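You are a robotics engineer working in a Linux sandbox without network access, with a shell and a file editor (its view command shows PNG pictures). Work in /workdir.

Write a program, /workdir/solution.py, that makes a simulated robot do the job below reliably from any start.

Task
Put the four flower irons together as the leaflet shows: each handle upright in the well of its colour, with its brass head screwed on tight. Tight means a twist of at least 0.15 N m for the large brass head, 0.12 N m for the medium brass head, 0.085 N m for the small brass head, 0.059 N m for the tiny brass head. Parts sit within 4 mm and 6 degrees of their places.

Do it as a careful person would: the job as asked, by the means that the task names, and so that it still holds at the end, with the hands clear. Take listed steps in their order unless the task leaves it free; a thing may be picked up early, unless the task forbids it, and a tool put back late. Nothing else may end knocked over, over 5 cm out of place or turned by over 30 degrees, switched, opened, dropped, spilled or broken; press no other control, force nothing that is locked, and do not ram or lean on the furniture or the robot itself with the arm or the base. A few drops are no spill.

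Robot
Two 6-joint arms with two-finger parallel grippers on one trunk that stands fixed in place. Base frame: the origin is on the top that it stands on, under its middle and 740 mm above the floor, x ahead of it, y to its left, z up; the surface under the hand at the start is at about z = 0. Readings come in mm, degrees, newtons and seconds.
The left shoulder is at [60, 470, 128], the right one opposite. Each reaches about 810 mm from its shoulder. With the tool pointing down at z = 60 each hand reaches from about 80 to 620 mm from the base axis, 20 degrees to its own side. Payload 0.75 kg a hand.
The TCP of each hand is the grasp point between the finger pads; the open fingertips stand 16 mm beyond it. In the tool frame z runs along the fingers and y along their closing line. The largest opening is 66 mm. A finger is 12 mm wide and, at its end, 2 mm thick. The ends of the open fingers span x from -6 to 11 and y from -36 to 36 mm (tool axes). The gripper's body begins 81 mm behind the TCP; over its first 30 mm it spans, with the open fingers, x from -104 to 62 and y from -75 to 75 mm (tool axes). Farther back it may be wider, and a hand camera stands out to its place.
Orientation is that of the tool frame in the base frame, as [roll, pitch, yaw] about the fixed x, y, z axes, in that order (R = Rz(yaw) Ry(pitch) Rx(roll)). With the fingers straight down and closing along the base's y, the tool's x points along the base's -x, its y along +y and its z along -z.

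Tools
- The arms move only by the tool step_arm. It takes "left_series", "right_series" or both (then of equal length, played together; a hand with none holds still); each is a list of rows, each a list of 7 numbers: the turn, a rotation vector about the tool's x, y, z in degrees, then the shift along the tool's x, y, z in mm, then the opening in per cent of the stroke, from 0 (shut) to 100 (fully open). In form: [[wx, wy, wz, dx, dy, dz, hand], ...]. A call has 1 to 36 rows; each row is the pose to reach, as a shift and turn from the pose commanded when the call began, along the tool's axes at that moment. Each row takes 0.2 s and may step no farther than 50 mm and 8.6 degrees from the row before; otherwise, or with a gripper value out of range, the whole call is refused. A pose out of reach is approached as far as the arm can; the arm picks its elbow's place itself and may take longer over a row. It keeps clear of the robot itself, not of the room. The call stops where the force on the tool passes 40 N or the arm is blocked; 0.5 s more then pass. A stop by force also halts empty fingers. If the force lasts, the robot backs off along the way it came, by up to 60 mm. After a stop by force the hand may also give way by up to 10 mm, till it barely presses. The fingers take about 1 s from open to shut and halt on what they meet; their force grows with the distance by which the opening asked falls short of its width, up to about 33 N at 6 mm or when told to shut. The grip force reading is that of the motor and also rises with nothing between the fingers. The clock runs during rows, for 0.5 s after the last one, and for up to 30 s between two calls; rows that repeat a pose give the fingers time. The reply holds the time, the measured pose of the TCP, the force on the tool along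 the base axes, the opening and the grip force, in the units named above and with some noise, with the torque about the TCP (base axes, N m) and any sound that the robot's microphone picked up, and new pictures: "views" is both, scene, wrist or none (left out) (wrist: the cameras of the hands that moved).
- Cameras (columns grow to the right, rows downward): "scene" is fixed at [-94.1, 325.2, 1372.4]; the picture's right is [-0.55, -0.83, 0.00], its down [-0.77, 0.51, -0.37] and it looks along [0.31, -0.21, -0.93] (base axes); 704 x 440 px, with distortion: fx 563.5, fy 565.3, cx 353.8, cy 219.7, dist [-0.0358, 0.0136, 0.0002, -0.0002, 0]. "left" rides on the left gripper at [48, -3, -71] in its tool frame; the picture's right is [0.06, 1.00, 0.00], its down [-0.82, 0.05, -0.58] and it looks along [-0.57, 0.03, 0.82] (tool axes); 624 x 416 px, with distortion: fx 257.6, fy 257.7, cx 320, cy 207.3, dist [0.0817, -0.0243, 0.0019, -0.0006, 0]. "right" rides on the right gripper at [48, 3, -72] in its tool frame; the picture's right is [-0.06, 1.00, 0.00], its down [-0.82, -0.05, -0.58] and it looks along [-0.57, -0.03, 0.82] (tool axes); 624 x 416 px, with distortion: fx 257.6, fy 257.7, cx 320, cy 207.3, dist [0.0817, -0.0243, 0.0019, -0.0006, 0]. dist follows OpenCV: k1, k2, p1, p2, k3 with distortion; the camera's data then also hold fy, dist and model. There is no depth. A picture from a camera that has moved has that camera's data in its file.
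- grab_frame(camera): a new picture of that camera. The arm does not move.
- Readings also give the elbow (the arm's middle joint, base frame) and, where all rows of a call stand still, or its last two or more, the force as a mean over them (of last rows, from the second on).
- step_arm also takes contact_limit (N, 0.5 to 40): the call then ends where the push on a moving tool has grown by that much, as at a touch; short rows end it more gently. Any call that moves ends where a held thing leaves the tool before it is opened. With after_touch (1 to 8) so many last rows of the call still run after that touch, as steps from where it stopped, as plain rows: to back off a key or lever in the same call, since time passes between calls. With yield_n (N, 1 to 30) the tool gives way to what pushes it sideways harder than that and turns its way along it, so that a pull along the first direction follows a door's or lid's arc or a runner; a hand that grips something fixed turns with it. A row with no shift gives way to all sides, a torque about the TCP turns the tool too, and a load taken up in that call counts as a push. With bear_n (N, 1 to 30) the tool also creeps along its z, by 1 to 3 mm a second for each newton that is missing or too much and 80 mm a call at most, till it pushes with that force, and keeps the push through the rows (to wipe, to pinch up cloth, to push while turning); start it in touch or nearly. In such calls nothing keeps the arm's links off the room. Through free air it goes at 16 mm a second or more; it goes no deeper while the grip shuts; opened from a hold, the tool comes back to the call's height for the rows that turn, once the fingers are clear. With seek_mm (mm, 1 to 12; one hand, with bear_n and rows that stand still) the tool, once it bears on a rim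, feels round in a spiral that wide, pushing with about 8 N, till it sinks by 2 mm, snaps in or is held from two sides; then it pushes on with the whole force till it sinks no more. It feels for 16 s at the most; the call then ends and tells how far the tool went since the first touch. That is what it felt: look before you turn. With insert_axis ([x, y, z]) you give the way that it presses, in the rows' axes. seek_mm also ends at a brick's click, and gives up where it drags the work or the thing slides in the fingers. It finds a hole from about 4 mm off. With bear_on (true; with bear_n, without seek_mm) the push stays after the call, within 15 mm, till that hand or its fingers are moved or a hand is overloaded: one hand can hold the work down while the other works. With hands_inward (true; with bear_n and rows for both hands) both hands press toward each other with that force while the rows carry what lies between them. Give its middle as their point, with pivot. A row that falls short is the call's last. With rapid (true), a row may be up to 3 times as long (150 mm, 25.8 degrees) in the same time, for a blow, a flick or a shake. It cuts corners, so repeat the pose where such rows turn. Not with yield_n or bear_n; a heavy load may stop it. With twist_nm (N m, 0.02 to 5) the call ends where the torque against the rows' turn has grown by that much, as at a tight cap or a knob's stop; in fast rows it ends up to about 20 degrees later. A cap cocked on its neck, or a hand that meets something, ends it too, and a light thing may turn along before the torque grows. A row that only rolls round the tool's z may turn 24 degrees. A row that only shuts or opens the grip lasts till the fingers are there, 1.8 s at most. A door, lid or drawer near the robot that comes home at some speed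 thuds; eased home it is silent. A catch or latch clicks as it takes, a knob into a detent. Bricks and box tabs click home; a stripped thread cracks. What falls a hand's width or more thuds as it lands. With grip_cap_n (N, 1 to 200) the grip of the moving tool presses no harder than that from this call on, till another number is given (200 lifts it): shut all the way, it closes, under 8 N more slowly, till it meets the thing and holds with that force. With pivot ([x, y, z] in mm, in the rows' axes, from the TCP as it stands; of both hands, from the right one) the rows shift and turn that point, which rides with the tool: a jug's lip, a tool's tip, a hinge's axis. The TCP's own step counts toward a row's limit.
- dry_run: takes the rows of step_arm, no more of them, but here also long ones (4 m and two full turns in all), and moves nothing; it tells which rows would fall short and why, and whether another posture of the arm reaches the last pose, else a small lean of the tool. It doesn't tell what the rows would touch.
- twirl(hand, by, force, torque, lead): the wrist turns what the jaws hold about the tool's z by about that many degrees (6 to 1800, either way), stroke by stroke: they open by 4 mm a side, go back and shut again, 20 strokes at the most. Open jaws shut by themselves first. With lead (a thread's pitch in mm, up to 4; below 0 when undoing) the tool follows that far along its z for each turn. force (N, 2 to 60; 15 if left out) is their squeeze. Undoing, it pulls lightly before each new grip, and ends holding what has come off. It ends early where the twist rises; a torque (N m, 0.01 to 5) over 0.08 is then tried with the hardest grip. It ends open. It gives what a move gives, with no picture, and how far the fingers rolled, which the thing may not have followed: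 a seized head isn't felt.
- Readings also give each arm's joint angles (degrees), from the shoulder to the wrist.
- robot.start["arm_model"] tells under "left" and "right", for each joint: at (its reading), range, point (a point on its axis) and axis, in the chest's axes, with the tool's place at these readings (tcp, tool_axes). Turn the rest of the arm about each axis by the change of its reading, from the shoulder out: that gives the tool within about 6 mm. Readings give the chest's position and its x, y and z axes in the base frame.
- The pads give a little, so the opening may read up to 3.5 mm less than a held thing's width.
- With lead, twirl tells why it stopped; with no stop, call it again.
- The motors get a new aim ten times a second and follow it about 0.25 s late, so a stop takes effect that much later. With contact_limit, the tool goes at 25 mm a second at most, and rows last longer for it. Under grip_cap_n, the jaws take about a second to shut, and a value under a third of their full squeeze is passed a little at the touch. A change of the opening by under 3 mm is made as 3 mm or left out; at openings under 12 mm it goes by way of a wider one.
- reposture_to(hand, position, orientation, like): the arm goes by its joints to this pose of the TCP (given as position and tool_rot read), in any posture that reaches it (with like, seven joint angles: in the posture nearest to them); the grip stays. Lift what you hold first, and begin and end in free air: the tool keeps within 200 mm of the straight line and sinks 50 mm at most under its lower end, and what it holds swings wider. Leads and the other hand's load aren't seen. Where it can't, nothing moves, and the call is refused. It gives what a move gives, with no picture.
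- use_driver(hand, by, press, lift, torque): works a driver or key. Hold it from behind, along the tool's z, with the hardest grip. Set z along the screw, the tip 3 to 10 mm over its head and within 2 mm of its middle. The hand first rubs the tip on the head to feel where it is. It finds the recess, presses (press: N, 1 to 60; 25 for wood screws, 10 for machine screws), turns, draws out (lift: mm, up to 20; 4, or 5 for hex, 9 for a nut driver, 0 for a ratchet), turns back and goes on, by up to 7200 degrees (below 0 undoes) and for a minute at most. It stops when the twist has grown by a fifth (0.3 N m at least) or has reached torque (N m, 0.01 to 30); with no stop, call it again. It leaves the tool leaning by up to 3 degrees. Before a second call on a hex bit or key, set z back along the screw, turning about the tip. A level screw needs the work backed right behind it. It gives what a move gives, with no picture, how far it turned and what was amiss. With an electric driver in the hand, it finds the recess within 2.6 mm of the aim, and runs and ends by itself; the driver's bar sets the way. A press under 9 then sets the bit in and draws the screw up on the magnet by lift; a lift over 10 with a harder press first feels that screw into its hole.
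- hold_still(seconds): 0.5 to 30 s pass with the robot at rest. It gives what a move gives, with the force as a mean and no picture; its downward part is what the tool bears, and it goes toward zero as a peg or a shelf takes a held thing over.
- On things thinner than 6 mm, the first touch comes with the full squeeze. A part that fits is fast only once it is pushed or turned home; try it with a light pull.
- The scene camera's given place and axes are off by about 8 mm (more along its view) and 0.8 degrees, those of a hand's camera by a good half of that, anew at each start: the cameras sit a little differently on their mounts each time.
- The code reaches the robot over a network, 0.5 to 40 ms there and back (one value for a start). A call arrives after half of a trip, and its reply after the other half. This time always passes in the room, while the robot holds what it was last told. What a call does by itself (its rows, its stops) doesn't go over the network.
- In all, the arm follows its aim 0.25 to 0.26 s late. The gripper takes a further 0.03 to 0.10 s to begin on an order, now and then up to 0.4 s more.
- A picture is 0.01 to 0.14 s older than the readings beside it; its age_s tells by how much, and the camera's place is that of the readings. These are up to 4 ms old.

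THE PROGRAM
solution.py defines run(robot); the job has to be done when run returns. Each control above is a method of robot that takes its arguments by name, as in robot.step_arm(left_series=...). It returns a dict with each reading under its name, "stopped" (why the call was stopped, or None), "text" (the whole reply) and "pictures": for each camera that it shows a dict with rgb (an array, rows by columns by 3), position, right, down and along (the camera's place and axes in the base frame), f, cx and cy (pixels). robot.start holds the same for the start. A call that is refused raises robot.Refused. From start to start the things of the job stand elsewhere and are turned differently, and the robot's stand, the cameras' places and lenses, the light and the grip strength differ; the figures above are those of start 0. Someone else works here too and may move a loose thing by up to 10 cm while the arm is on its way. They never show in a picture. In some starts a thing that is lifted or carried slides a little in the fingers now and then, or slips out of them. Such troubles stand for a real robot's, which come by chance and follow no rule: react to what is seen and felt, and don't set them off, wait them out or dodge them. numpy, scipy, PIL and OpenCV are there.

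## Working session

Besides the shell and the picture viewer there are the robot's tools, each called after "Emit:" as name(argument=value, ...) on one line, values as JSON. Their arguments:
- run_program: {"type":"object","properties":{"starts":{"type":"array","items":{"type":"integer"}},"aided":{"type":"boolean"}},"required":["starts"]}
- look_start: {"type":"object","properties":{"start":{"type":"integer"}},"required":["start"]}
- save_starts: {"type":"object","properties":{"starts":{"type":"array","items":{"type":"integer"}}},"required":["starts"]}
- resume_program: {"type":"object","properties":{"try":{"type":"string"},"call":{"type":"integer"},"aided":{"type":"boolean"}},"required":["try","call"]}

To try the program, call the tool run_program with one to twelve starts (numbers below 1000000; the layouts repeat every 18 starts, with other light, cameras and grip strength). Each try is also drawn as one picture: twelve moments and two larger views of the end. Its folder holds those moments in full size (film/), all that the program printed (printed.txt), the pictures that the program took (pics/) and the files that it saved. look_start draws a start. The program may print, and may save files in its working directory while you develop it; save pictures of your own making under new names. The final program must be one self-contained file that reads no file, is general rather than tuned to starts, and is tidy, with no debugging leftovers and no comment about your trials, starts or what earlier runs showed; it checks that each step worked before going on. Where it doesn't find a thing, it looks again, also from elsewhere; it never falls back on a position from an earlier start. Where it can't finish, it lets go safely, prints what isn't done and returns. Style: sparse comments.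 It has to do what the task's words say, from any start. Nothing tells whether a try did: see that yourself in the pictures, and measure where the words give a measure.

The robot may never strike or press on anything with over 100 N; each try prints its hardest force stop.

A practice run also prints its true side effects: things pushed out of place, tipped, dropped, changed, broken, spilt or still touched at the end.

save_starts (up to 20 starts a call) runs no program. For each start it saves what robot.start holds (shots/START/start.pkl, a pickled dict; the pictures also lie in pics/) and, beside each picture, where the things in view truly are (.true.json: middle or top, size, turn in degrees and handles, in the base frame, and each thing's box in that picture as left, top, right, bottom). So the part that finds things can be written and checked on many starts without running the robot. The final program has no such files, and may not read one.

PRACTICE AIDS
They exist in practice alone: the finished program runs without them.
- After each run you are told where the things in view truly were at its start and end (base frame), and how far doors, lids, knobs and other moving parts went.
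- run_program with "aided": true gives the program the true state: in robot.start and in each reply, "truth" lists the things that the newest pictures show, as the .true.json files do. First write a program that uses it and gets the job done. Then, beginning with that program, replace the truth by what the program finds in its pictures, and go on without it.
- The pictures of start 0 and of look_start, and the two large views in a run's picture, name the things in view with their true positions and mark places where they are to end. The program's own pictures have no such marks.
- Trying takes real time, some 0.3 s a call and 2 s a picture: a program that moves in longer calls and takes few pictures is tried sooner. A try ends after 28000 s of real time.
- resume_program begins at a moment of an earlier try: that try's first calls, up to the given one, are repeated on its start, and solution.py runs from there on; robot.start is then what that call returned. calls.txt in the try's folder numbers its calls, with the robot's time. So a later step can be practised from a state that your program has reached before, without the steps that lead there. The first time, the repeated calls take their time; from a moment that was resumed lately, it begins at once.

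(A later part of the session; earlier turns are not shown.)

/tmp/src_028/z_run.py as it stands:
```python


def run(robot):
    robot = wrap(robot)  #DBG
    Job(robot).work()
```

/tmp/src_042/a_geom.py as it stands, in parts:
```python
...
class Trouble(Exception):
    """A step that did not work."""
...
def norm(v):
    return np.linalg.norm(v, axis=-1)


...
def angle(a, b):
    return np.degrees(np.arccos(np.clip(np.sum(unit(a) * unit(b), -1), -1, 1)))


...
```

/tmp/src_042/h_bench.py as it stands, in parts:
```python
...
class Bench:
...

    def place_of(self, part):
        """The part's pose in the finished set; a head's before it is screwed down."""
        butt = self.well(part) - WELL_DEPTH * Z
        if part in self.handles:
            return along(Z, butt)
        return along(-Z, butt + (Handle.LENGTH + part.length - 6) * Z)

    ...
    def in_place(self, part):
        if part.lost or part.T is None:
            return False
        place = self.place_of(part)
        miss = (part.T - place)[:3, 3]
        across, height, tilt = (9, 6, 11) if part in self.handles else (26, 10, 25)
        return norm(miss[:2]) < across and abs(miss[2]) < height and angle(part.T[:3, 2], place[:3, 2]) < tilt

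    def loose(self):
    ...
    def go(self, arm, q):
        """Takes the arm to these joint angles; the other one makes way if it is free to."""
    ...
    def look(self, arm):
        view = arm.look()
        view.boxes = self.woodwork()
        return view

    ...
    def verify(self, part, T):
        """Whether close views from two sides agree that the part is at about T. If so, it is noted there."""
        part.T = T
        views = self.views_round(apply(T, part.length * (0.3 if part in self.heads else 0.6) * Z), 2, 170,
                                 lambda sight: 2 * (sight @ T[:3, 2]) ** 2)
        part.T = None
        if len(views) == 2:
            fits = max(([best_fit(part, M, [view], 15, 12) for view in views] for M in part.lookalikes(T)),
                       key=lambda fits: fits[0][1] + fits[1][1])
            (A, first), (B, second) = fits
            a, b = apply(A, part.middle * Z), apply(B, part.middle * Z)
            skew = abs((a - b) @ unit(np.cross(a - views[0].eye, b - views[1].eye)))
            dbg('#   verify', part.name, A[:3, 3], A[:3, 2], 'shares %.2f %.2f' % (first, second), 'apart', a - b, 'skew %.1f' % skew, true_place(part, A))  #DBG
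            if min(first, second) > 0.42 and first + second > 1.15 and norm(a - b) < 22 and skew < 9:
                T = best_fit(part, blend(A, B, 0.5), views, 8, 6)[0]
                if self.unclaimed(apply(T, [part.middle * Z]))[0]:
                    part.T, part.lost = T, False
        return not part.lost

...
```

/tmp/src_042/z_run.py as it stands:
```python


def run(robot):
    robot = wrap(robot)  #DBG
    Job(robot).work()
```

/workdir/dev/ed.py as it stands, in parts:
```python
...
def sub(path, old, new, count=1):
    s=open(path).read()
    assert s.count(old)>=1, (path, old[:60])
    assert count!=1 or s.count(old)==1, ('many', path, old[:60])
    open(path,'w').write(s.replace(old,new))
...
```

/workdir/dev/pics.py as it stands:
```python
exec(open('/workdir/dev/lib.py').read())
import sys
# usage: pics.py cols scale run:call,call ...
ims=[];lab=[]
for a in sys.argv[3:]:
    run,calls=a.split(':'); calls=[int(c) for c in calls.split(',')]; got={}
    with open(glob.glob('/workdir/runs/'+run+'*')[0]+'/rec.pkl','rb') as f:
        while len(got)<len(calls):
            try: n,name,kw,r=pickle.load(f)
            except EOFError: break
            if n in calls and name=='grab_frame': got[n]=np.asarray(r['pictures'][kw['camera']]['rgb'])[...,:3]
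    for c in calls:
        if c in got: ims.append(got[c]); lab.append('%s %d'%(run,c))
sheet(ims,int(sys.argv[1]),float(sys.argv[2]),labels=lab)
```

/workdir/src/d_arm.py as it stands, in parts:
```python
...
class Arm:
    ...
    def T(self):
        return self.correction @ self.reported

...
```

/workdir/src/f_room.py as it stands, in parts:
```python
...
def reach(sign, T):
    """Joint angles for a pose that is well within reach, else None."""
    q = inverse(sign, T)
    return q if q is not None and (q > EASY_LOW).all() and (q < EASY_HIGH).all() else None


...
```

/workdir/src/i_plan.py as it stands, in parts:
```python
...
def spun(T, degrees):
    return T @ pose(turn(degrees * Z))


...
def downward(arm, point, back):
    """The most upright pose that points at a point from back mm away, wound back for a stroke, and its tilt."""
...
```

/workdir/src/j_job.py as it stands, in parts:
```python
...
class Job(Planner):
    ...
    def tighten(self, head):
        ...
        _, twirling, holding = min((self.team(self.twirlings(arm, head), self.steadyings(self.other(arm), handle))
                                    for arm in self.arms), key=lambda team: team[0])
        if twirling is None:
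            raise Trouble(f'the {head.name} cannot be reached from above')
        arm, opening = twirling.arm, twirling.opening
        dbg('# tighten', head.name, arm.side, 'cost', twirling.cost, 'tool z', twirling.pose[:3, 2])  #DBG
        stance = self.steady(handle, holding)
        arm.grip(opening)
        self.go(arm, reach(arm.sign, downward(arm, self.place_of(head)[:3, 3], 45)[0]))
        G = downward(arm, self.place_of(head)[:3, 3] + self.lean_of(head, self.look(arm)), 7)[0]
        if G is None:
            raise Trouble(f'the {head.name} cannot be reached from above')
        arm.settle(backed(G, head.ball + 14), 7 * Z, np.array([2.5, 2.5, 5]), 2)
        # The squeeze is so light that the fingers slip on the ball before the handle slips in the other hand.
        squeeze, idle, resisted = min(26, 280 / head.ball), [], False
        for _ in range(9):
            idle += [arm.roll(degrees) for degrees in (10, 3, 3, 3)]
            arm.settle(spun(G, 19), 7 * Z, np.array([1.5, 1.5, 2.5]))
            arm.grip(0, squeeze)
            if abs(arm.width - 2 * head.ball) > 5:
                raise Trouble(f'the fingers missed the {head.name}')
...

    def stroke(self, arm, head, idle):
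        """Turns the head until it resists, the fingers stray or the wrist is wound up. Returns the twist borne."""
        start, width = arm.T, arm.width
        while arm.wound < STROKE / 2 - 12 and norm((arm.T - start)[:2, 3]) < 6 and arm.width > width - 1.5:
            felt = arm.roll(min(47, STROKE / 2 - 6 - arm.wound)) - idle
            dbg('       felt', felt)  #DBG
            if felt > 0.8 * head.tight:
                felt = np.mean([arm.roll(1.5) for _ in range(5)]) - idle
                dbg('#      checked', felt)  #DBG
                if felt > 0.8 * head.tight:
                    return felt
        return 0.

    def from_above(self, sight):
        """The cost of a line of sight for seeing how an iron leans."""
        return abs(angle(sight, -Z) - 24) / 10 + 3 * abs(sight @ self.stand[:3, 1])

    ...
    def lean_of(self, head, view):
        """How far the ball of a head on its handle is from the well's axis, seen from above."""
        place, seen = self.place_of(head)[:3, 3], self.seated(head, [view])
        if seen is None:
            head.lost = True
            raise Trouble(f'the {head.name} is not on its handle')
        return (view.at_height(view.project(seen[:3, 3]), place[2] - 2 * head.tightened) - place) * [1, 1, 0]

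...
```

View /workdir/runs/043_start2013/film.png

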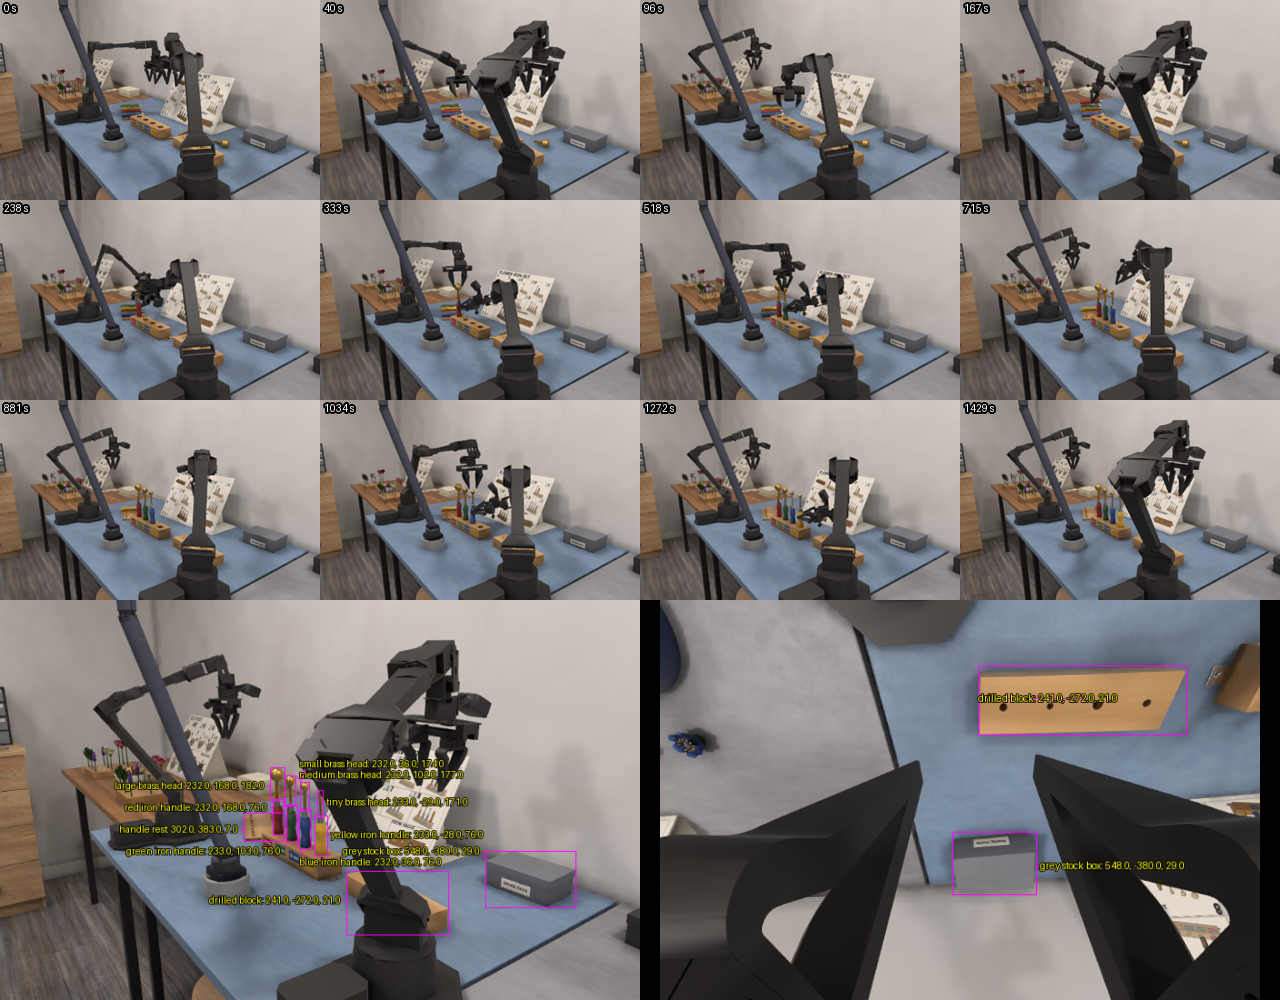

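```bash
cd /workdir; sed -n 956,1034p runs/043_start2013/dbg.txt | cut -c1-170; sed -n 140,240p src/e_parts.py
```

```text
      refit small head 26 shift [ 1.38  3.91 -0.44] axis [-0.2   2.    0.04] 44 0.58
      refit small head 26 shift [-10.35  -2.51   9.86] axis [-7.68 -1.49  0.54] 24 0.35
      refit small head 26 shift [-11.27 -35.93   4.52] axis [-7.06 -2.05  0.47] 23 0.34
# confirm small head (array([ 1.38,  3.9 , -0.44]), np.float64(1.9910499196101237))
=== checkpoint step call 429
# tighten small head left cost 1.2095160458110106 tool z [-0.  0. -1.]
# steady blue handle right cost 1.3369112652687336 tool z [-0.74  0.62 -0.26]
   right 3 rows at [227.6   -1.99 213.9 ] lag [-0.82  1.01 -3.65] F [ 1.1  3.1 -1.4] w 48.3 0.1 t 663.7  {'grip_cap_n': 200}
   left 29 rows at [196.6  400.59 302.39] lag [-0.53 -0.26 -0.16] F [ 0.9 -0.9  2.7] w 44.3 0.0 t 670.2  
   right 31 rows at [260.63   8.37 121.83] lag [-1.13 -0.72  5.86] F [0.7 0.4 1.7] w 48.3 0.2 t 677.1  
   [call 433 picture {'camera': 'right'}]
      refit blue handle 10 shift [0.62 0.71 0.16] axis [ 0.85  0.08 -0.01] 59 0.98
   right 4 rows at [238.26  35.48 111.33] lag [-0.23 -2.73  1.86] F [-3.7 -5.7  2.1] w 48.3 0.1 t 678.6  
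     settle [ 2.51 -0.7  -0.58]
   right 3 rows at [238.84  36.4  111.13] lag [ 0.37 -1.83  1.66] F [-0.5 -3.7  2.6] w 26.5 29.0 t 680.1  {'grip_cap_n': 200}
   left 3 rows at [195.4  401.29 301.54] lag [-1.73  0.44 -1.06] F [ 0.4  0.  -0.7] w 36.5 0.1 t 681.5  {'grip_cap_n': 200}
   left 15 rows at [229.02  38.47 241.56] lag [0.51 2.25 0.11] F [-1.9  7.1 -3.6] w 36.5 0.1 t 685.0  
   [call 438 picture {'camera': 'left'}]
      refit small head 10 shift [ 0.84 -0.05  7.6 ] axis [2.73 0.72 0.07] 17 0.27
      refit small head 10 shift [ -2.14 -17.3   -0.16] axis [0. 0. 0.] 7 0.15
      refit small head 10 shift [ 6.66 -4.14 -0.87] axis [-3.58  0.59  0.12] 11 0.18
      refit small head 10 shift [4.79 6.02 1.14] axis [-1.36 -0.12  0.02] 21 0.32
      refit small head 10 shift [-1.53  6.79  5.1 ] axis [4.69 1.38 0.21] 13 0.19
      refit small head 10 shift [-5.04 -1.29  1.42] axis [-7.    1.36  0.45] 15 0.23
      refit small head 10 shift [-12.04  -8.63   1.2 ] axis [-1.59 -1.9   0.05] 15 0.23
      refit small head 26 shift [3.53 0.44 5.88] axis [-0.13 -0.03  0.  ] 19 0.32
      refit small head 26 shift [1.64 1.4  2.95] axis [-0.09  0.02  0.  ] 13 0.21
      refit small head 26 shift [4.36 2.75 4.31] axis [-10.77   6.82   1.44] 10 0.16
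      refit small head 26 shift [4.32 2.39 5.11] axis [-0.74 -0.02  0.  ] 25 0.38
      refit small head 26 shift [ 2.16  1.13 13.66] axis [-0.95  0.08  0.01] 9 0.14
      refit small head 26 shift [ 1.79  0.29 14.8 ] axis [-0.61  0.06  0.  ] 9 0.14
      refit small head 26 shift [-0.84  0.82  7.63] axis [-7.46  2.86  0.56] 19 0.28
# TROUBLE the small head is not on its handle 
   right 3 rows at [238.94  36.9  110.65] lag [ 0.47 -1.33  1.16] F [-3.4 -3.7  0.8] w 44.6 0.0 t 686.9  {'grip_cap_n': 200}
   right 3 rows at [266.91  13.62 114.96] lag [ -3.86   0.44 -11.81] F [-0.8  1.  -2. ] w 44.6 0.0 t 688.1  
   left 13 rows at [194.92 401.02 302.07] lag [-2.22 -0.63  0.23] F [ 0.5 -2.5  2. ] w 36.5 0.1 t 691.3  
   right 22 rows at [ 195.51 -403.39  303.56] lag [-0.97 -0.52  0.83] F [1.5 1.2 4.2] w 44.6 0.0 t 696.4  
=== checkpoint step call 442
# search small head [231.37  43.36 205.56]
   left 12 rows at [180.31 126.2  271.74] lag [-0.26  0.52  1.94] F [ 1.1 -0.8  1.3] w 36.5 0.1 t 699.5  
   [call 444 picture {'camera': 'left'}]
   right 16 rows at [225.29 -61.   268.21] lag [ 1.17 -5.67 -1.51] F [-2.4 -4.6 -3. ] w 44.6 0.0 t 703.5  
   [call 446 picture {'camera': 'right'}]
      refit small head 10 shift [ 6.49 -9.5  -5.3 ] axis [ 15.13 -25.58   8.31] 64 0.96
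      refit small head 10 shift [-0.07  9.61 -4.34] axis [-0.24 -7.73  0.52] 54 0.76
#   verify small head [236.48  29.96 200.7 ] [ 0.26 -0.45 -0.85] shares 0.96 0.76 apart [  6.55 -19.1   -0.96] skew 0.8 
      refit small head 10 shift [-2.68  0.71  4.67] axis [ 5.43 -5.61  3.19] 95 0.68
=== checkpoint step call 446
# pick small head right cost 1.0 axis [-0.91 -0.    0.42] tool z [-0.26  0.56 -0.79] 44.0
   left 10 rows at [194.84 400.26 299.62] lag [-2.56  1.89 -4.49] F [ 0.5 -0.8 -2.9] w 36.5 0.1 t 708.8  
   right 3 rows at [225.48 -60.   269.33] lag [ 1.37 -4.67 -0.41] F [-0.6 -3.4 -1.9] w 44.6 0.0 t 710.0  {'grip_cap_n': 200}
   right 24 rows at [248.83  -3.37 266.27] lag [-3.74 -2.07  0.48] F [-4.7 -5.3 -3.2] w 44.6 0.1 t 715.3  
   [call 450 picture {'camera': 'right'}]
      refit small head 10 shift [-1.45  1.56 -5.45] axis [-0.83  0.65 -0.49] 44 0.59
      refit small head 26 shift [-1.49  1.65 -5.67] axis [12.34 11.38  0.9 ] 37 0.5
   right 6 rows at [239.79  22.7  226.71] lag [ 2.44 -1.48  5.84] F [ 1.  -0.3  2. ] w 44.6 0.0 t 717.2  
     settle [1.39 0.83 2.3 ]
   [call 452 picture {'camera': 'right'}]
      refit small head 10 shift [ 0.28 -0.92  1.16] axis [ 0.03 -3.63  1.71] 39 0.53
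      refit small head 26 shift [ 0.27 -0.85  1.05] axis [9.35 8.34 0.19] 37 0.51
   right 3 rows at [231.56  33.94 204.83] lag [ 1.   -3.    1.32] F [-2.2 -6.4 -2.7] w 44.6 0.1 t 718.5  
     settle [-0.38 -1.56 -1.7 ]
   right 1 rows at [231.55  33.95 204.93] lag [ 0.85 -3.16  1.21] F [-2.5 -4.1 -0.7] w 44.6 0.1 t 719.2  
     settle [-0.39 -1.55 -1.6 ]
   right 1 rows at [231.46  34.05 204.93] lag [ 0.6  -3.23  0.99] F [-1.  -4.7 -0.8] w 44.6 0.1 t 720.0  
     settle [-0.48 -1.46 -1.6 ]
   right 3 rows at [231.56  34.44 204.93] lag [ 0.7  -2.83  0.99] F [-0.2 -1.8 -0.1] w 18.6 28.4 t 721.5  {'grip_cap_n': 200}
   right 6 rows at [216.69  61.66 256.75] lag [ 0.56 -3.47 -1.4 ] F [-4.  -7.6 -4.7] w 18.4 28.9 t 723.2  
   [call 458 picture {'camera': 'right'}]
      refit small head 10 shift [ 0.2   0.43 -2.01] axis [ 0.01  0.93 -0.01] 31 0.46
      refit small head 26 shift [ 0.23  0.46 -2.07] axis [ 0.08  2.77 -0.04] 30 0.44
    hold [3.76 0.44 4.64] [-0.91  0.02  0.42] slant 65.10694166671998 w 18.4 0.45588235294117646
# steady blue handle left cost 2.2987268523749838 tool z [-0.87 -0.32 -0.37]
   left 3 rows at [194.51 400.52 302.17] lag [-2.86  2.19 -1.89] F [ 0.7 -0.4 -1.2] w 48.3 0.1 t 725.4  {'grip_cap_n': 200}
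   left 35 rows at [264.03  50.22 118.83] lag [1.69 2.5  1.36] F [-4.8  4.7  1. ] w 48.3 0.1 t 733.1  
   [call 461 picture {'camera': 'left'}]
      refit blue handle 10 shift [0. 0. 0.] axis [0. 0. 0.] 0 0.0
      refit blue handle 26 shift [0. 0. 0.] axis [0. 0. 0.] 0 0.0
# TROUBLE the blue handle is not in its well 
        return contours + stud * int(eye[2] > 25)


def part_edges(view, part, T, reach, held):
    """Outline points of the part, and where they are found in the picture."""
    camera = inv(T) @ view.T
    P, tangent, outward = part.outline(camera[:3, 3])
    uv, n, steps, colours, _ = view.profiles(P, tangent, outward, reach + 2.5, camera)
    painted = tint(colours, part.colour) > 0.5
    if painted.sum() < 10:
        return P[:0], uv[:0], n[:0], len(P)
    tone = chroma(colours)
    foreign = np.minimum(norm(tone - np.median(tone[painted], 0)), 0.9)
    if part.colour == 'brass':
        foreign *= 1 - ramp(colours[..., 0], 190, 230) * ramp(colours[..., 0] - colours[..., 2], 5, 20)
    total = np.cumsum(foreign, 1)
    inside, outside = (total[:, 5:-7] - total[:, :-12]) / 5, (total[:, 11:-1] - total[:, 6:-6]) / 5
    offset, height = peaks((outside - inside) * ramp(-inside, -0.65, -0.4), steps[6:-6])
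    near = view.sample(view.smooth, uv[:, None] + (offset[:, None] + np.arange(-2, 2.1, 0.5))[..., None] * n[:, None])
    contrast = near[:, -1] - near[:, 0]
    level = np.clip(np.sum((near - near[:, :1]) * contrast[:, None], -1) / (norm(contrast) ** 2 + 1)[:, None], 0, 1)
    found = uv + (offset + 2.25 - 0.5 * level.sum(1))[:, None] * n
    inner = (found > 4).all(1) & (found < np.array(view.rgb.shape[1::-1]) - 5).all(1)
    open_view = inner & (held | ~view.blind(found + 1.5 * n) & view.open_to(apply(T, P)))
    ok = open_view & (height > 0.12)
    return P[ok], found[ok], n[ok], open_view.sum()


def fit_part(part, T, views, prior, reaches=(12, 8, 5, 3, 2), held=False):
    """Fits the part's pose to its outline; returns the pose, the points that agree and their share."""
    for reach in reaches:
        edges = [part_edges(v, part, T, reach, held) for v in views]

        def moved(x):
            return T @ nudge([x[0], x[1], 0, *x[2:]])

        def misfit(x):
            M = moved(x)
            return np.concatenate([np.sum((v.project(apply(M, P)) - uv) * n, 1)
                                   for v, (P, uv, n, _) in zip(views, edges)])

        x = np.zeros(5)
        for _ in range(4):
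            r, J = jacobian(misfit, x)
            w = 1 / np.sqrt(1 + (r / (0.25 * reach)) ** 2) / 0.8
            r0, J0 = jacobian(lambda y: np.r_[0.05 * y, prior(moved(y))], x)
            x = x - np.linalg.lstsq(np.r_[J * w[:, None], J0], np.r_[r * w, r0], rcond=None)[0]
        agree = int((abs(misfit(x)) < 1.2).sum())
        fit_part.last = (edges, misfit(x))  #DBG
        T = moved(x)
    return T, agree, agree / max(sum(e[3] for e in edges), 1)


def near_pose(T, mm, degrees, s=0.):
    """A prior that keeps the point s of the axis, and the axis, near those of T."""
    return lambda M: np.r_[(M - T)[:3] @ [0, 0, s, 1] / mm, (M - T)[:3, 2] / np.radians(degrees)]


def best_fit(part, T, views, mm, degrees, held=False, starts=(np.eye(4),)):
    """The pose near T that fits the views best, and the share of its outline that they show."""
    prior, best = near_pose(T, mm, degrees, part.middle), (T, 0, 0)
    for reaches in ((10, 6, 4, 3, 2), (26, 18, 12, 8, 5, 3, 2)):
        for start in starts:
            fit = fit_part(part, start @ T, views, prior, reaches, held)
            dbg('      refit', part.name, reaches[0], 'shift', (fit[0] - T)[:3] @ [0, 0, part.middle, 1], 'axis', np.degrees((fit[0] - T)[:3, 2]), fit[1], round(fit[2], 2))  #DBG
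            best = max(best, fit, key=lambda f: (f[1] >= 14) * f[2] * f[1] ** 0.7)
        if best[1] >= 20 and best[2] > 0.65:
            break
    return best[0], best[2]


def refit(*arguments, **options):
    """The part's pose near where it is expected, or None if the views do not show it there."""
    T, share = best_fit(*arguments, **options)
    return T if share > 0.38 else None


def find_bore(view, guess, radius, span=8.):
    """The middle of the ferrule's top as it appears in the level plane through guess, or None."""
    res, margin = 0.25, 48
    ticks = np.arange(-span - margin * res, span + margin * res + 0.1, res)
    uv = view.project(guess + np.stack(np.meshgrid(ticks, ticks, [0], indexing='ij'), -1)[:, :, 0])
    plan = np.log(np.maximum(view.sample(view.smooth, uv, how=cv2.INTER_CUBIC), 0) + 20)
    inner = np.arange(margin, len(ticks) - margin)
    shifts = np.stack(np.meshgrid(inner, inner, indexing='ij'), -1).reshape(-1, 1, 2)
    around = np.array([heading(a)[:2] for a in range(0, 360, 10)])

    def ring(r):
        return view.sample(plan, (shifts + around * r / res)[..., ::-1])

    face, score = ring(radius + 1.2), 0
    for rim in Handle.FERRULE_RADIUS + np.array([-0.3, 0.1, 0.5]):
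        inside = ring(rim - 0.7)
        tone = np.median(np.concatenate([inside, face], 1), 1)[:, None]
        edge = ramp(norm(inside - tone), 0.35, 0.12) * np.tanh(norm(ring(rim + 0.7) - inside) / 0.4)
        hole = ramp(norm(face - tone), 0.35, 0.12) * np.tanh(norm(ring(radius - 0.6) - face) / 0.6)
        score = np.maximum(score, (edge + 0.5 * hole).mean(1) * ramp(np.ptp(tone[:, 0], axis=1), 0.45, 0.3))
    dbg('      bore', ticks[shifts[score.argmax(), 0]], round(score.max(), 2))  #DBG
    if score.max() > 0.3:
        return guess + np.r_[ticks[shifts[score > 0.95 * score.max(), 0]].mean(0), 0]
```

```bash
cd /workdir; python3 dev/pics.py 2 1 043_start2013:438,444,446,450; cat src/b_view.py
```

```text
# ---------------------------------------------------------------- pictures

def chroma(rgb):
    c = np.log(np.maximum(rgb, 0) + 4.)
    return np.stack([c[..., 0] - c[..., 1], c[..., 2] - c[..., 1]], -1)


def ramp(x, low, high):
    """0 at low, 1 at high."""
    return np.clip((x - low) / (high - low), 0, 1)


WOOD = np.array([0.22, -0.32])


def tint(rgb, colour):
    """How well colours fit a material, from 0 to 1, where the stand has the chroma WOOD."""
    u, v = np.moveaxis(chroma(rgb), -1, 0)
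    hue, value = u + 0.42 * v, rgb.max(-1)
    score = {'red': lambda: ramp(hue, 0.25, 0.4) * ramp(v, -0.45, -0.3),
             'green': lambda: ramp(u, -0.08, -0.2) * ramp(v, 0.02, -0.08),
             'blue': lambda: ramp(v, 0.25, 0.33),
             'yellow': lambda: ramp(v, -0.5, -0.7) * ramp(hue, -0.04, -0.1),
             'brass': lambda: ramp(v, -0.12, -0.28) * ramp(hue, 0.075, 0.025) * ramp(hue, -0.16, -0.1),
             'paper': lambda: ramp(abs(u - v), 0.2, 0.12),
             'wood': lambda: ramp(u - v, 0.15, 0.35) * ramp(value / np.percentile(value, 97), 0.35, 0.55)}[colour]()
    return score * ramp(value, 22, 40)


class View:
    """A picture with its lens and the camera's pose."""

    def __init__(self, picture):
        self.rgb = np.asarray(picture['rgb'])[..., :3]
        self.balance(np.ones(3))
        u, _, vt = np.linalg.svd(np.array([picture[k] for k in ('right', 'down', 'along')], float).T)
        self.T = self.reported = pose(u @ vt, picture['position'])
        self.K = np.array([[picture['f'], 0, picture['cx']],
                           [0, picture.get('fy', picture['f']), picture['cy']], [0, 0, 1.]])
        self.dist = np.array(picture.get('dist', np.zeros(5)), float)
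        self.hidden, self.boxes = dark_parts(self.smooth), []

    def balance(self, gain):
        self.gain, self.paints = gain, {}
        self.smooth = cv2.GaussianBlur(self.rgb.astype(np.float32), (0, 0), 0.7) * gain.astype(np.float32)

    def paint(self, colour):
        """Where the picture has this colour, with highlights filled in."""
        if colour not in self.paints:
            self.paints[colour] = cv2.morphologyEx(tint(self.smooth, colour), cv2.MORPH_CLOSE, np.ones((3, 3)))
        return self.paints[colour]

    def seen_from(self, T):
        """This view in the frame T."""
        view = copy.copy(self)
        view.T, view.boxes = inv(T) @ self.T, []
        return view

    @property
    def eye(self):
        return self.T[:3, 3]

    def project(self, P, T=None):
        """Pixels of points; far outside the picture for points beside or behind the camera."""
        T = self.T if T is None else T
        c = (np.asarray(P, float) - T[:3, 3]) @ T[:3, :3]
        ahead = c[..., 2] > 0.45 * norm(c)
        depth = np.where(ahead, c[..., 2], 1e9)
        x, y = c[..., 0] / depth, c[..., 1] / depth
        r2 = x * x + y * y
        k1, k2, p1, p2, k3 = self.dist
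        g = 1 + r2 * (k1 + r2 * (k2 + r2 * k3))
        uv = np.stack([x * g + 2 * p1 * x * y + p2 * (r2 + 2 * x * x),
                       y * g + p1 * (r2 + 2 * y * y) + 2 * p2 * x * y], -1)
        return np.where(ahead[..., None], uv * self.K[[0, 1], [0, 1]] + self.K[:2, 2], -1000.)

    def rays(self, uv):
        uv = np.asarray(uv, float)
        flat = cv2.undistortPointsIter(uv.reshape(-1, 1, 2), self.K, self.dist, None, None, (3, 20, 1e-7))
        d = np.concatenate([flat.reshape(uv.shape), np.ones(uv.shape[:-1] + (1,))], -1)
        return unit(d) @ self.T[:3, :3].T

    def across(self, point):
        """The level and the rising direction across the line of sight to a point."""
        side = np.cross(Z, point - self.eye)
        return unit([side, np.cross(side, point - self.eye)])

    def at_height(self, uv, z):
        d = self.rays(uv)
        return self.eye + d * ((z - self.eye[2]) / np.minimum(d[..., 2], -1e-3))[..., None]

    def sample(self, image, uv, border=0, how=cv2.INTER_LINEAR):
        uv = np.asarray(uv, np.float32)
        if not uv.size:
            return np.zeros(uv.shape[:-1] + image.shape[2:])
        grid = uv.reshape(-1, uv.shape[-2], 2)
        out = cv2.remap(image, grid[..., 0], grid[..., 1], how, borderValue=(border,) * 4)
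        return out.reshape(uv.shape[:-1] + image.shape[2:])

    def blind(self, uv):
        return self.sample(self.hidden, uv, 1, cv2.INTER_NEAREST) > 0

    def sees(self, P):
        return ~self.blind(self.project(P)) & self.open_to(P)

    def open_to(self, P):
        """Whether no box lies between the camera and the points."""
        seen = np.ones(P.shape[:-1], bool)
        for T, size in self.boxes:
            eye, half = apply(inv(T), self.eye), np.divide(size, 2) - 1
            ray = apply(inv(T), P) - eye + 1e-9
            a, b = (-half - eye) / ray, (half - eye) / ray
            seen &= np.maximum(np.minimum(a, b).max(-1), 0) > np.minimum(np.maximum(a, b).min(-1), 1)
        return seen

    def profiles(self, P, tangent, outward, reach, T=None):
        """Colours along short lines across the model's edges at the points P."""
        uv = self.project(P, T)
        t = unit(self.project(P + 0.1 * tangent, T) - uv)
        n = np.stack([t[:, 1], -t[:, 0]], 1)
        n *= np.sign(np.sum((self.project(P + 0.1 * outward, T) - uv) * n, 1))[:, None]
        steps = np.arange(-reach - 1, reach + 1.01, 0.5)
        line = uv[:, None] + steps[:, None] * n[:, None]
        return uv, n, steps, self.sample(self.smooth, line, how=cv2.INTER_CUBIC), ~self.blind(line).any(1)


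def peaks(strength, steps):
    """Place and height of each row's highest inner peak."""
    inner = strength[:, 1:-1]
    top = (inner >= strength[:, :-2]) & (inner >= strength[:, 2:])
    i = np.where(top, inner, -1e9).argmax(1) + 1
    a, b, c = (strength[np.arange(len(i)), i + k] for k in (-1, 0, 1))
    shift = np.clip(0.5 * (a - c) / np.minimum(a - 2 * b + c, -1e-6), -0.5, 0.5)
    return steps[i] + shift * (steps[1] - steps[0]), np.where(top.any(1), b, 0)


def dark_parts(rgb):
    """The black robot parts in a picture."""
    f = cv2.GaussianBlur(rgb, (0, 0), 1.0)
    v = f.max(-1)
    dark = (v < 0.36 * np.percentile(v, 80)) & (np.ptp(f, axis=-1) < 15)
    dark = cv2.morphologyEx(dark.astype(np.uint8), cv2.MORPH_OPEN, np.ones((5, 5), np.uint8))
    _, labels, stats, _ = cv2.connectedComponentsWithStats(dark)
    large = stats[:, 4] > 3000
    large[0] = False
    return cv2.dilate(large[labels].astype(np.uint8), np.ones((9, 9), np.uint8))
```

View /tmp/a.png

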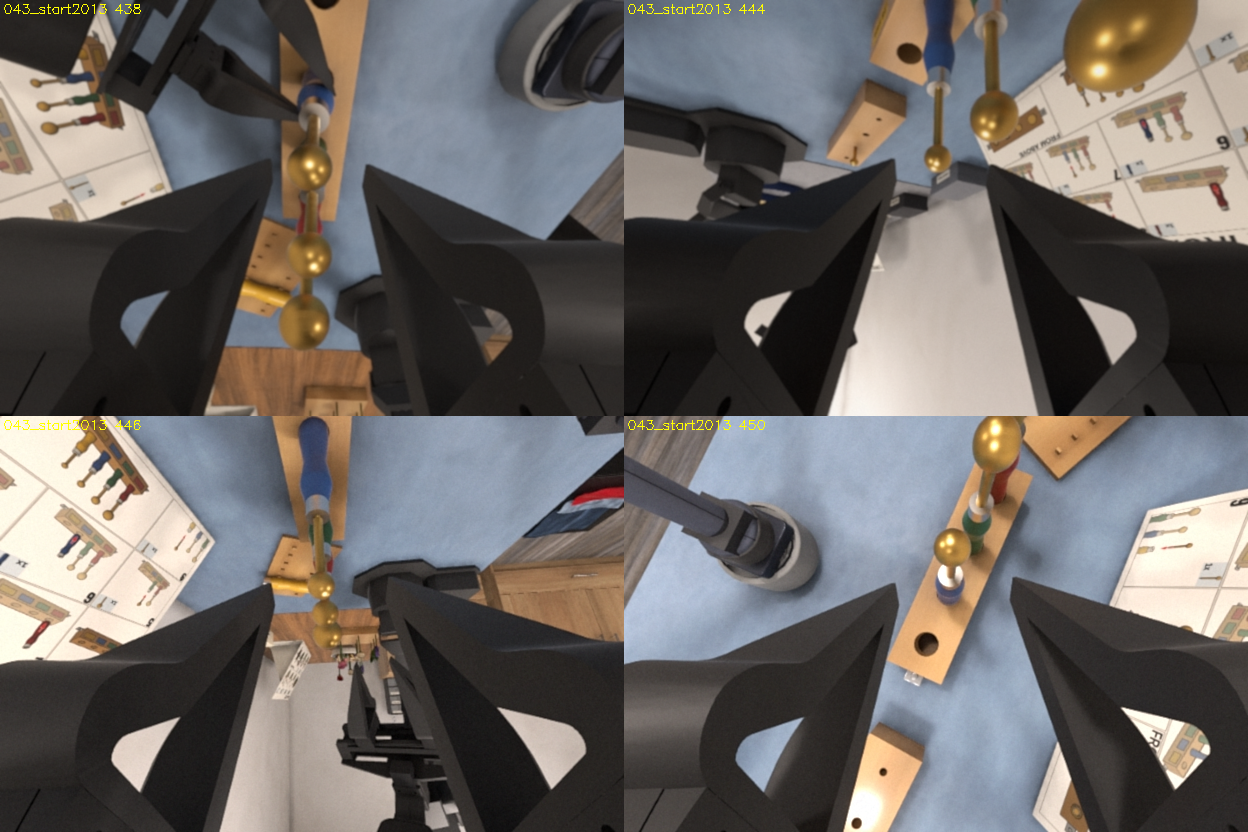

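```bash
cd /workdir; export OMP_NUM_THREADS=1; cat > /tmp/e3.py <<'E'
import sys; sys.path.insert(0,'dev')
from ed import *
J='src/j_job.py'; H='src/h_bench.py'
sub(J,'''        self.go(arm, reach(arm.sign, downward(arm, self.place_of(head)[:3, 3], 45)[0]))
        G = downward(arm, self.place_of(head)[:3, 3] + self.lean_of(head, self.look(arm)), 7)[0]
        if G is None:
            raise Trouble(f'the {head.name} cannot be reached from above')
''','''        G = self.centre_over(arm, head)
''')
sub(J,'''    def stroke(self''','''    def centre_over(self, arm, head):
        """Looks down on the ball from beside the stand. Returns the tool's pose for taking it from above."""
        ball = self.place_of(head)[:3, 3]
        above = downward(arm, ball, 45)[0]
        aside = next(T for T in (spun(above, spin) for spin in range(0, 180, 10)) if self.along_row(T[:3, 0]) < 0.7)
        self.go(arm, reach(arm.sign, aside))
        G = downward(arm, ball + self.lean_of(head, self.look(arm)), 7)[0]
        if G is None:
            raise Trouble(f'the {head.name} cannot be reached from above')
        if aside[:3, 0] @ above[:3, 0] < 0.999:
            self.go(arm, reach(arm.sign, above))
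        return G

    def stroke(self''')
sub(J,"3 * abs(sight @ self.stand[:3, 1])","3 * self.along_row(sight)")
sub(H,'''        across, height, tilt = (9, 6, 11) if part in self.handles else (26, 10, 25)
        return norm(miss[:2]) < across and abs(miss[2]) < height and angle(part.T[:3, 2], place[:3, 2]) < tilt
''','''        if part in self.heads:
            return norm(miss[:2]) < 26 and abs(miss[2]) < 12
        return norm(miss[:2]) < 9 and abs(miss[2]) < 6 and angle(part.T[:3, 2], Z) < 11
''')
sub(H,'''    def place_of(self''','''    def along_row(self, direction):
        return abs(direction @ self.stand[:3, 1])

    def place_of(self''')
sub(H,'''                                 lambda sight: 2 * (sight @ T[:3, 2]) ** 2)''','''                                 lambda sight: 2 * (sight @ T[:3, 2]) ** 2 + 2 * abs(T[2, 2]) * self.along_row(sight))''')
E
python3 /tmp/e3.py; dev/build.sh src/z_run.py; grep -n 'def tighten' -A32 src/j_job.py
```

```text
298:    def tighten(self, head):
299-        handle = self.mate(head)
300-        _, twirling, holding = min((self.team(self.twirlings(arm, head), self.steadyings(self.other(arm), handle))
301-                                    for arm in self.arms), key=lambda team: team[0])
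302-        if twirling is None:
303-            raise Trouble(f'the {head.name} cannot be reached from above')
304-        arm, opening = twirling.arm, twirling.opening
305-        dbg('# tighten', head.name, arm.side, 'cost', twirling.cost, 'tool z', twirling.pose[:3, 2])  #DBG
306-        stance = self.steady(handle, holding)
307-        arm.grip(opening)
308-        G = self.centre_over(arm, head)
309-        arm.settle(backed(G, head.ball + 14), 7 * Z, np.array([2.5, 2.5, 5]), 2)
310-        # The squeeze is so light that the fingers slip on the ball before the handle slips in the other hand.
311-        squeeze, idle, resisted = min(26, 280 / head.ball), [], False
312-        for _ in range(9):
313-            idle += [arm.roll(degrees) for degrees in (10, 3, 3, 3)]
314-            arm.settle(spun(G, 19), 7 * Z, np.array([1.5, 1.5, 2.5]))
315-            arm.grip(0, squeeze)
316-            if abs(arm.width - 2 * head.ball) > 5:
317-                raise Trouble(f'the fingers missed the {head.name}')
318-            head.twist = self.stroke(arm, head, np.mean(idle))
319-            dbg('#    stroke idle %.3f twist %.3f' % (np.mean(idle), head.twist), 'w', arm.width, arm.T[:3, 3], true_turn(self, arm, head, handle) if head.twist else '')  #DBG
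320-            arm.grip(opening)
321-            if head.tightened and (resisted or head.twist > head.tight + TWIST_DOUBT):
322-                break
323-            if head.twist:
324-                squeeze, resisted = 1.3 * squeeze, True
325-            for share in (0.5, 1):
326-                arm.roll(-share * (STROKE / 2 + arm.wound))
327-        else:
328-            raise Trouble(f'the {head.name} does not come tight')
329-        arm.move(backed(arm.T, 38))
330-        self.leave_standing(holding.arm, stance)
```

```bash
cd /workdir; export OMP_NUM_THREADS=1; cat > /tmp/e4.py <<'E'
import sys; sys.path.insert(0,'dev')
from ed import *
J='src/j_job.py'
sub(J,'''        if aside[:3, 0] @ above[:3, 0] < 0.999:
            self.go(arm, reach(arm.sign, above))
''','''        self.go(arm, reach(arm.sign, above))
''')
sub(J,"self.along_row(T[:3, 0]) < 0.7","self.along_row(T[:3, 0]) < 0.5")
E
python3 /tmp/e4.py; dev/build.sh src/z_run.py; grep -n '^#' runs/043_start2023/dbg.txt | sed -n '/pick tiny head/,$p' | cut -c1-150 | head -50; cat dev/sum.sh
```

```text
1266:# pick tiny head right cost 1.2 axis [-0.91 -0.    0.42] tool z [-0.4   0.82 -0.42] 38.0
1283:# steady yellow handle left cost 2.7850609076029227 tool z [ 0.81 -0.3  -0.5 ]
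1291:# hover cost 1.1 tool z [-0.54  0.73 -0.43]
1312:#   gauge [ 3.33  0.94 14.93] bore [ 239.44 -128.46  140.02] clues 3 res 1.2 tilt 1.4 
1326:#      pecked [ 3.37  5.64 -0.01]
1329:#      rise 14.8 F [ 0.3 -0.1 -4.1] lift 0.0 holder 0.0
1345:#   gauge [-4.52 -4.93 10.12] bore [ 239.31 -129.59  140.13] clues 3 res 0.6 tilt 5.9 
1361:#   gauge [ 1.72 -1.   14.27] bore [ 239.72 -129.    139.75] clues 3 res 0.8 tilt 1.3 
1375:#      pecked [4.98 3.88 0.17]
1378:#      rise 16.3 F [ 1.1  0.1 -3.9] lift 0.0 holder 0.0
1394:#   gauge [-7.43 -5.43 12.09] bore [ 241.77 -131.04  140.77] clues 3 res 1.0 tilt 6.5 
1410:#   gauge [ 0.87 -0.95 14.07] bore [ 240.56 -129.81  140.43] clues 3 res 0.4 tilt 0.6 
1424:#      pecked [3.01 6.55 0.45]
1427:#      rise 16.6 F [-0.2  0.2 -3.2] lift 0.0 holder 0.0
1444:#   gauge [-3.74 -6.58 12.14] bore [ 243.36 -132.24  140.88] clues 3 res 0.7 tilt 7.1 
1445:# TROUBLE the tiny head has turned in the fingers 
1448:#      rise 17.2 F [ 0.3 -0.5 -2.6] lift -0.0 holder 0.0
1453:# lay down tiny head [ 144.48 -273.39   17.35]
1465:# pick tiny head right cost 2.6 axis [-0.98  0.    0.17] tool z [-0.11 -0.04 -0.99] 29.0
1481:# steady yellow handle left cost 2.8617699078938448 tool z [ 0.81 -0.3  -0.5 ]
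1490:# hover cost 1.6 tool z [-0.3   0.94 -0.17]
1511:#   gauge [-1.37  5.72 14.82] bore [ 241.25 -129.38  140.07] clues 3 res 1.0 tilt 3.4 
1525:#      pecked [ 4.65  0.49 -0.1 ]
1528:#      rise 14.8 F [-0.9  0.3 -4.4] lift 0.0 holder 0.0
1544:#   gauge [-7.44 -3.81 10.79] bore [ 241.44 -129.16  139.9 ] clues 3 res 1.1 tilt 5.8 
1560:#   gauge [ 0.76 -0.91 13.41] bore [ 242.12 -129.66  139.63] clues 3 res 0.7 tilt 1.1 
1571:#      pecked [ 1.97  2.84 -4.65]
1574:#      rise 1.1 F [  1.2   0.5 -14.9] lift 1.3 holder 0.0
1594:# confirm tiny head (array([-2.97,  4.17, -3.48]), np.float64(1.9284195191435376))
1596:# tighten tiny head right cost 1.4032106710464438 tool z [ 0.  0. -1.]
1597:# steady yellow handle left cost 5.8817037283339335 tool z [ 0.81 -0.3  -0.5 ]
1642:#      checked 0.008820145931104986
1647:#    stroke idle 0.051 twist 0.000 w 14.3 [ 240.13 -130.45  208.55] 
1672:#    stroke idle 0.061 twist 0.000 w 14.3 [ 239.31 -130.34  209.88] 
1697:#    stroke idle 0.059 twist 0.000 w 14.3 [ 239.92 -130.67  210.45] 
1721:#      checked 0.13978940829698283
1722:#    stroke idle 0.061 twist 0.140 w 14.3 [ 239.73 -130.25  210.07] 
1748:#    leans [-1.76 -0.12 -0.  ] [-0.44 -0.31 -0.  ] ['right', 'right']
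1763:# lean yellow handle [-1.1  -0.22  0.  ] 
1785:#    leans [-1.29  0.58 -0.  ] [-0.89  0.12 -0.  ] ['left', 'left']
1800:# lean red handle [-1.09  0.35  0.  ] 
1822:#    leans [ 0.53  1.12 -0.  ] [ 0.57  0.99 -0.  ] ['left', 'left']
1837:# lean green handle [0.55 1.06 0.  ] 
1859:#    leans [-0.42  1.24 -0.  ] [ 0.89  1.41 -0.  ] ['right', 'right']
1874:# lean blue handle [0.23 1.33 0.  ] 
#!/bin/bash
# usage: sum.sh RUNNO
cd /workdir/runs
for d in $1_start*; do echo "== $d calls $(wc -l < $d/calls.txt) picks $(grep -c '^# pick' $d/dbg.txt) pecks $(grep -c 'pecked' $d/dbg.txt)"; grep -n 'TROUBLE\|^# search\|^# moved\|^#      \(the\|row\|an:\)' $d/dbg.txt | cut -c1-130 | head -${2:-12}; done
```

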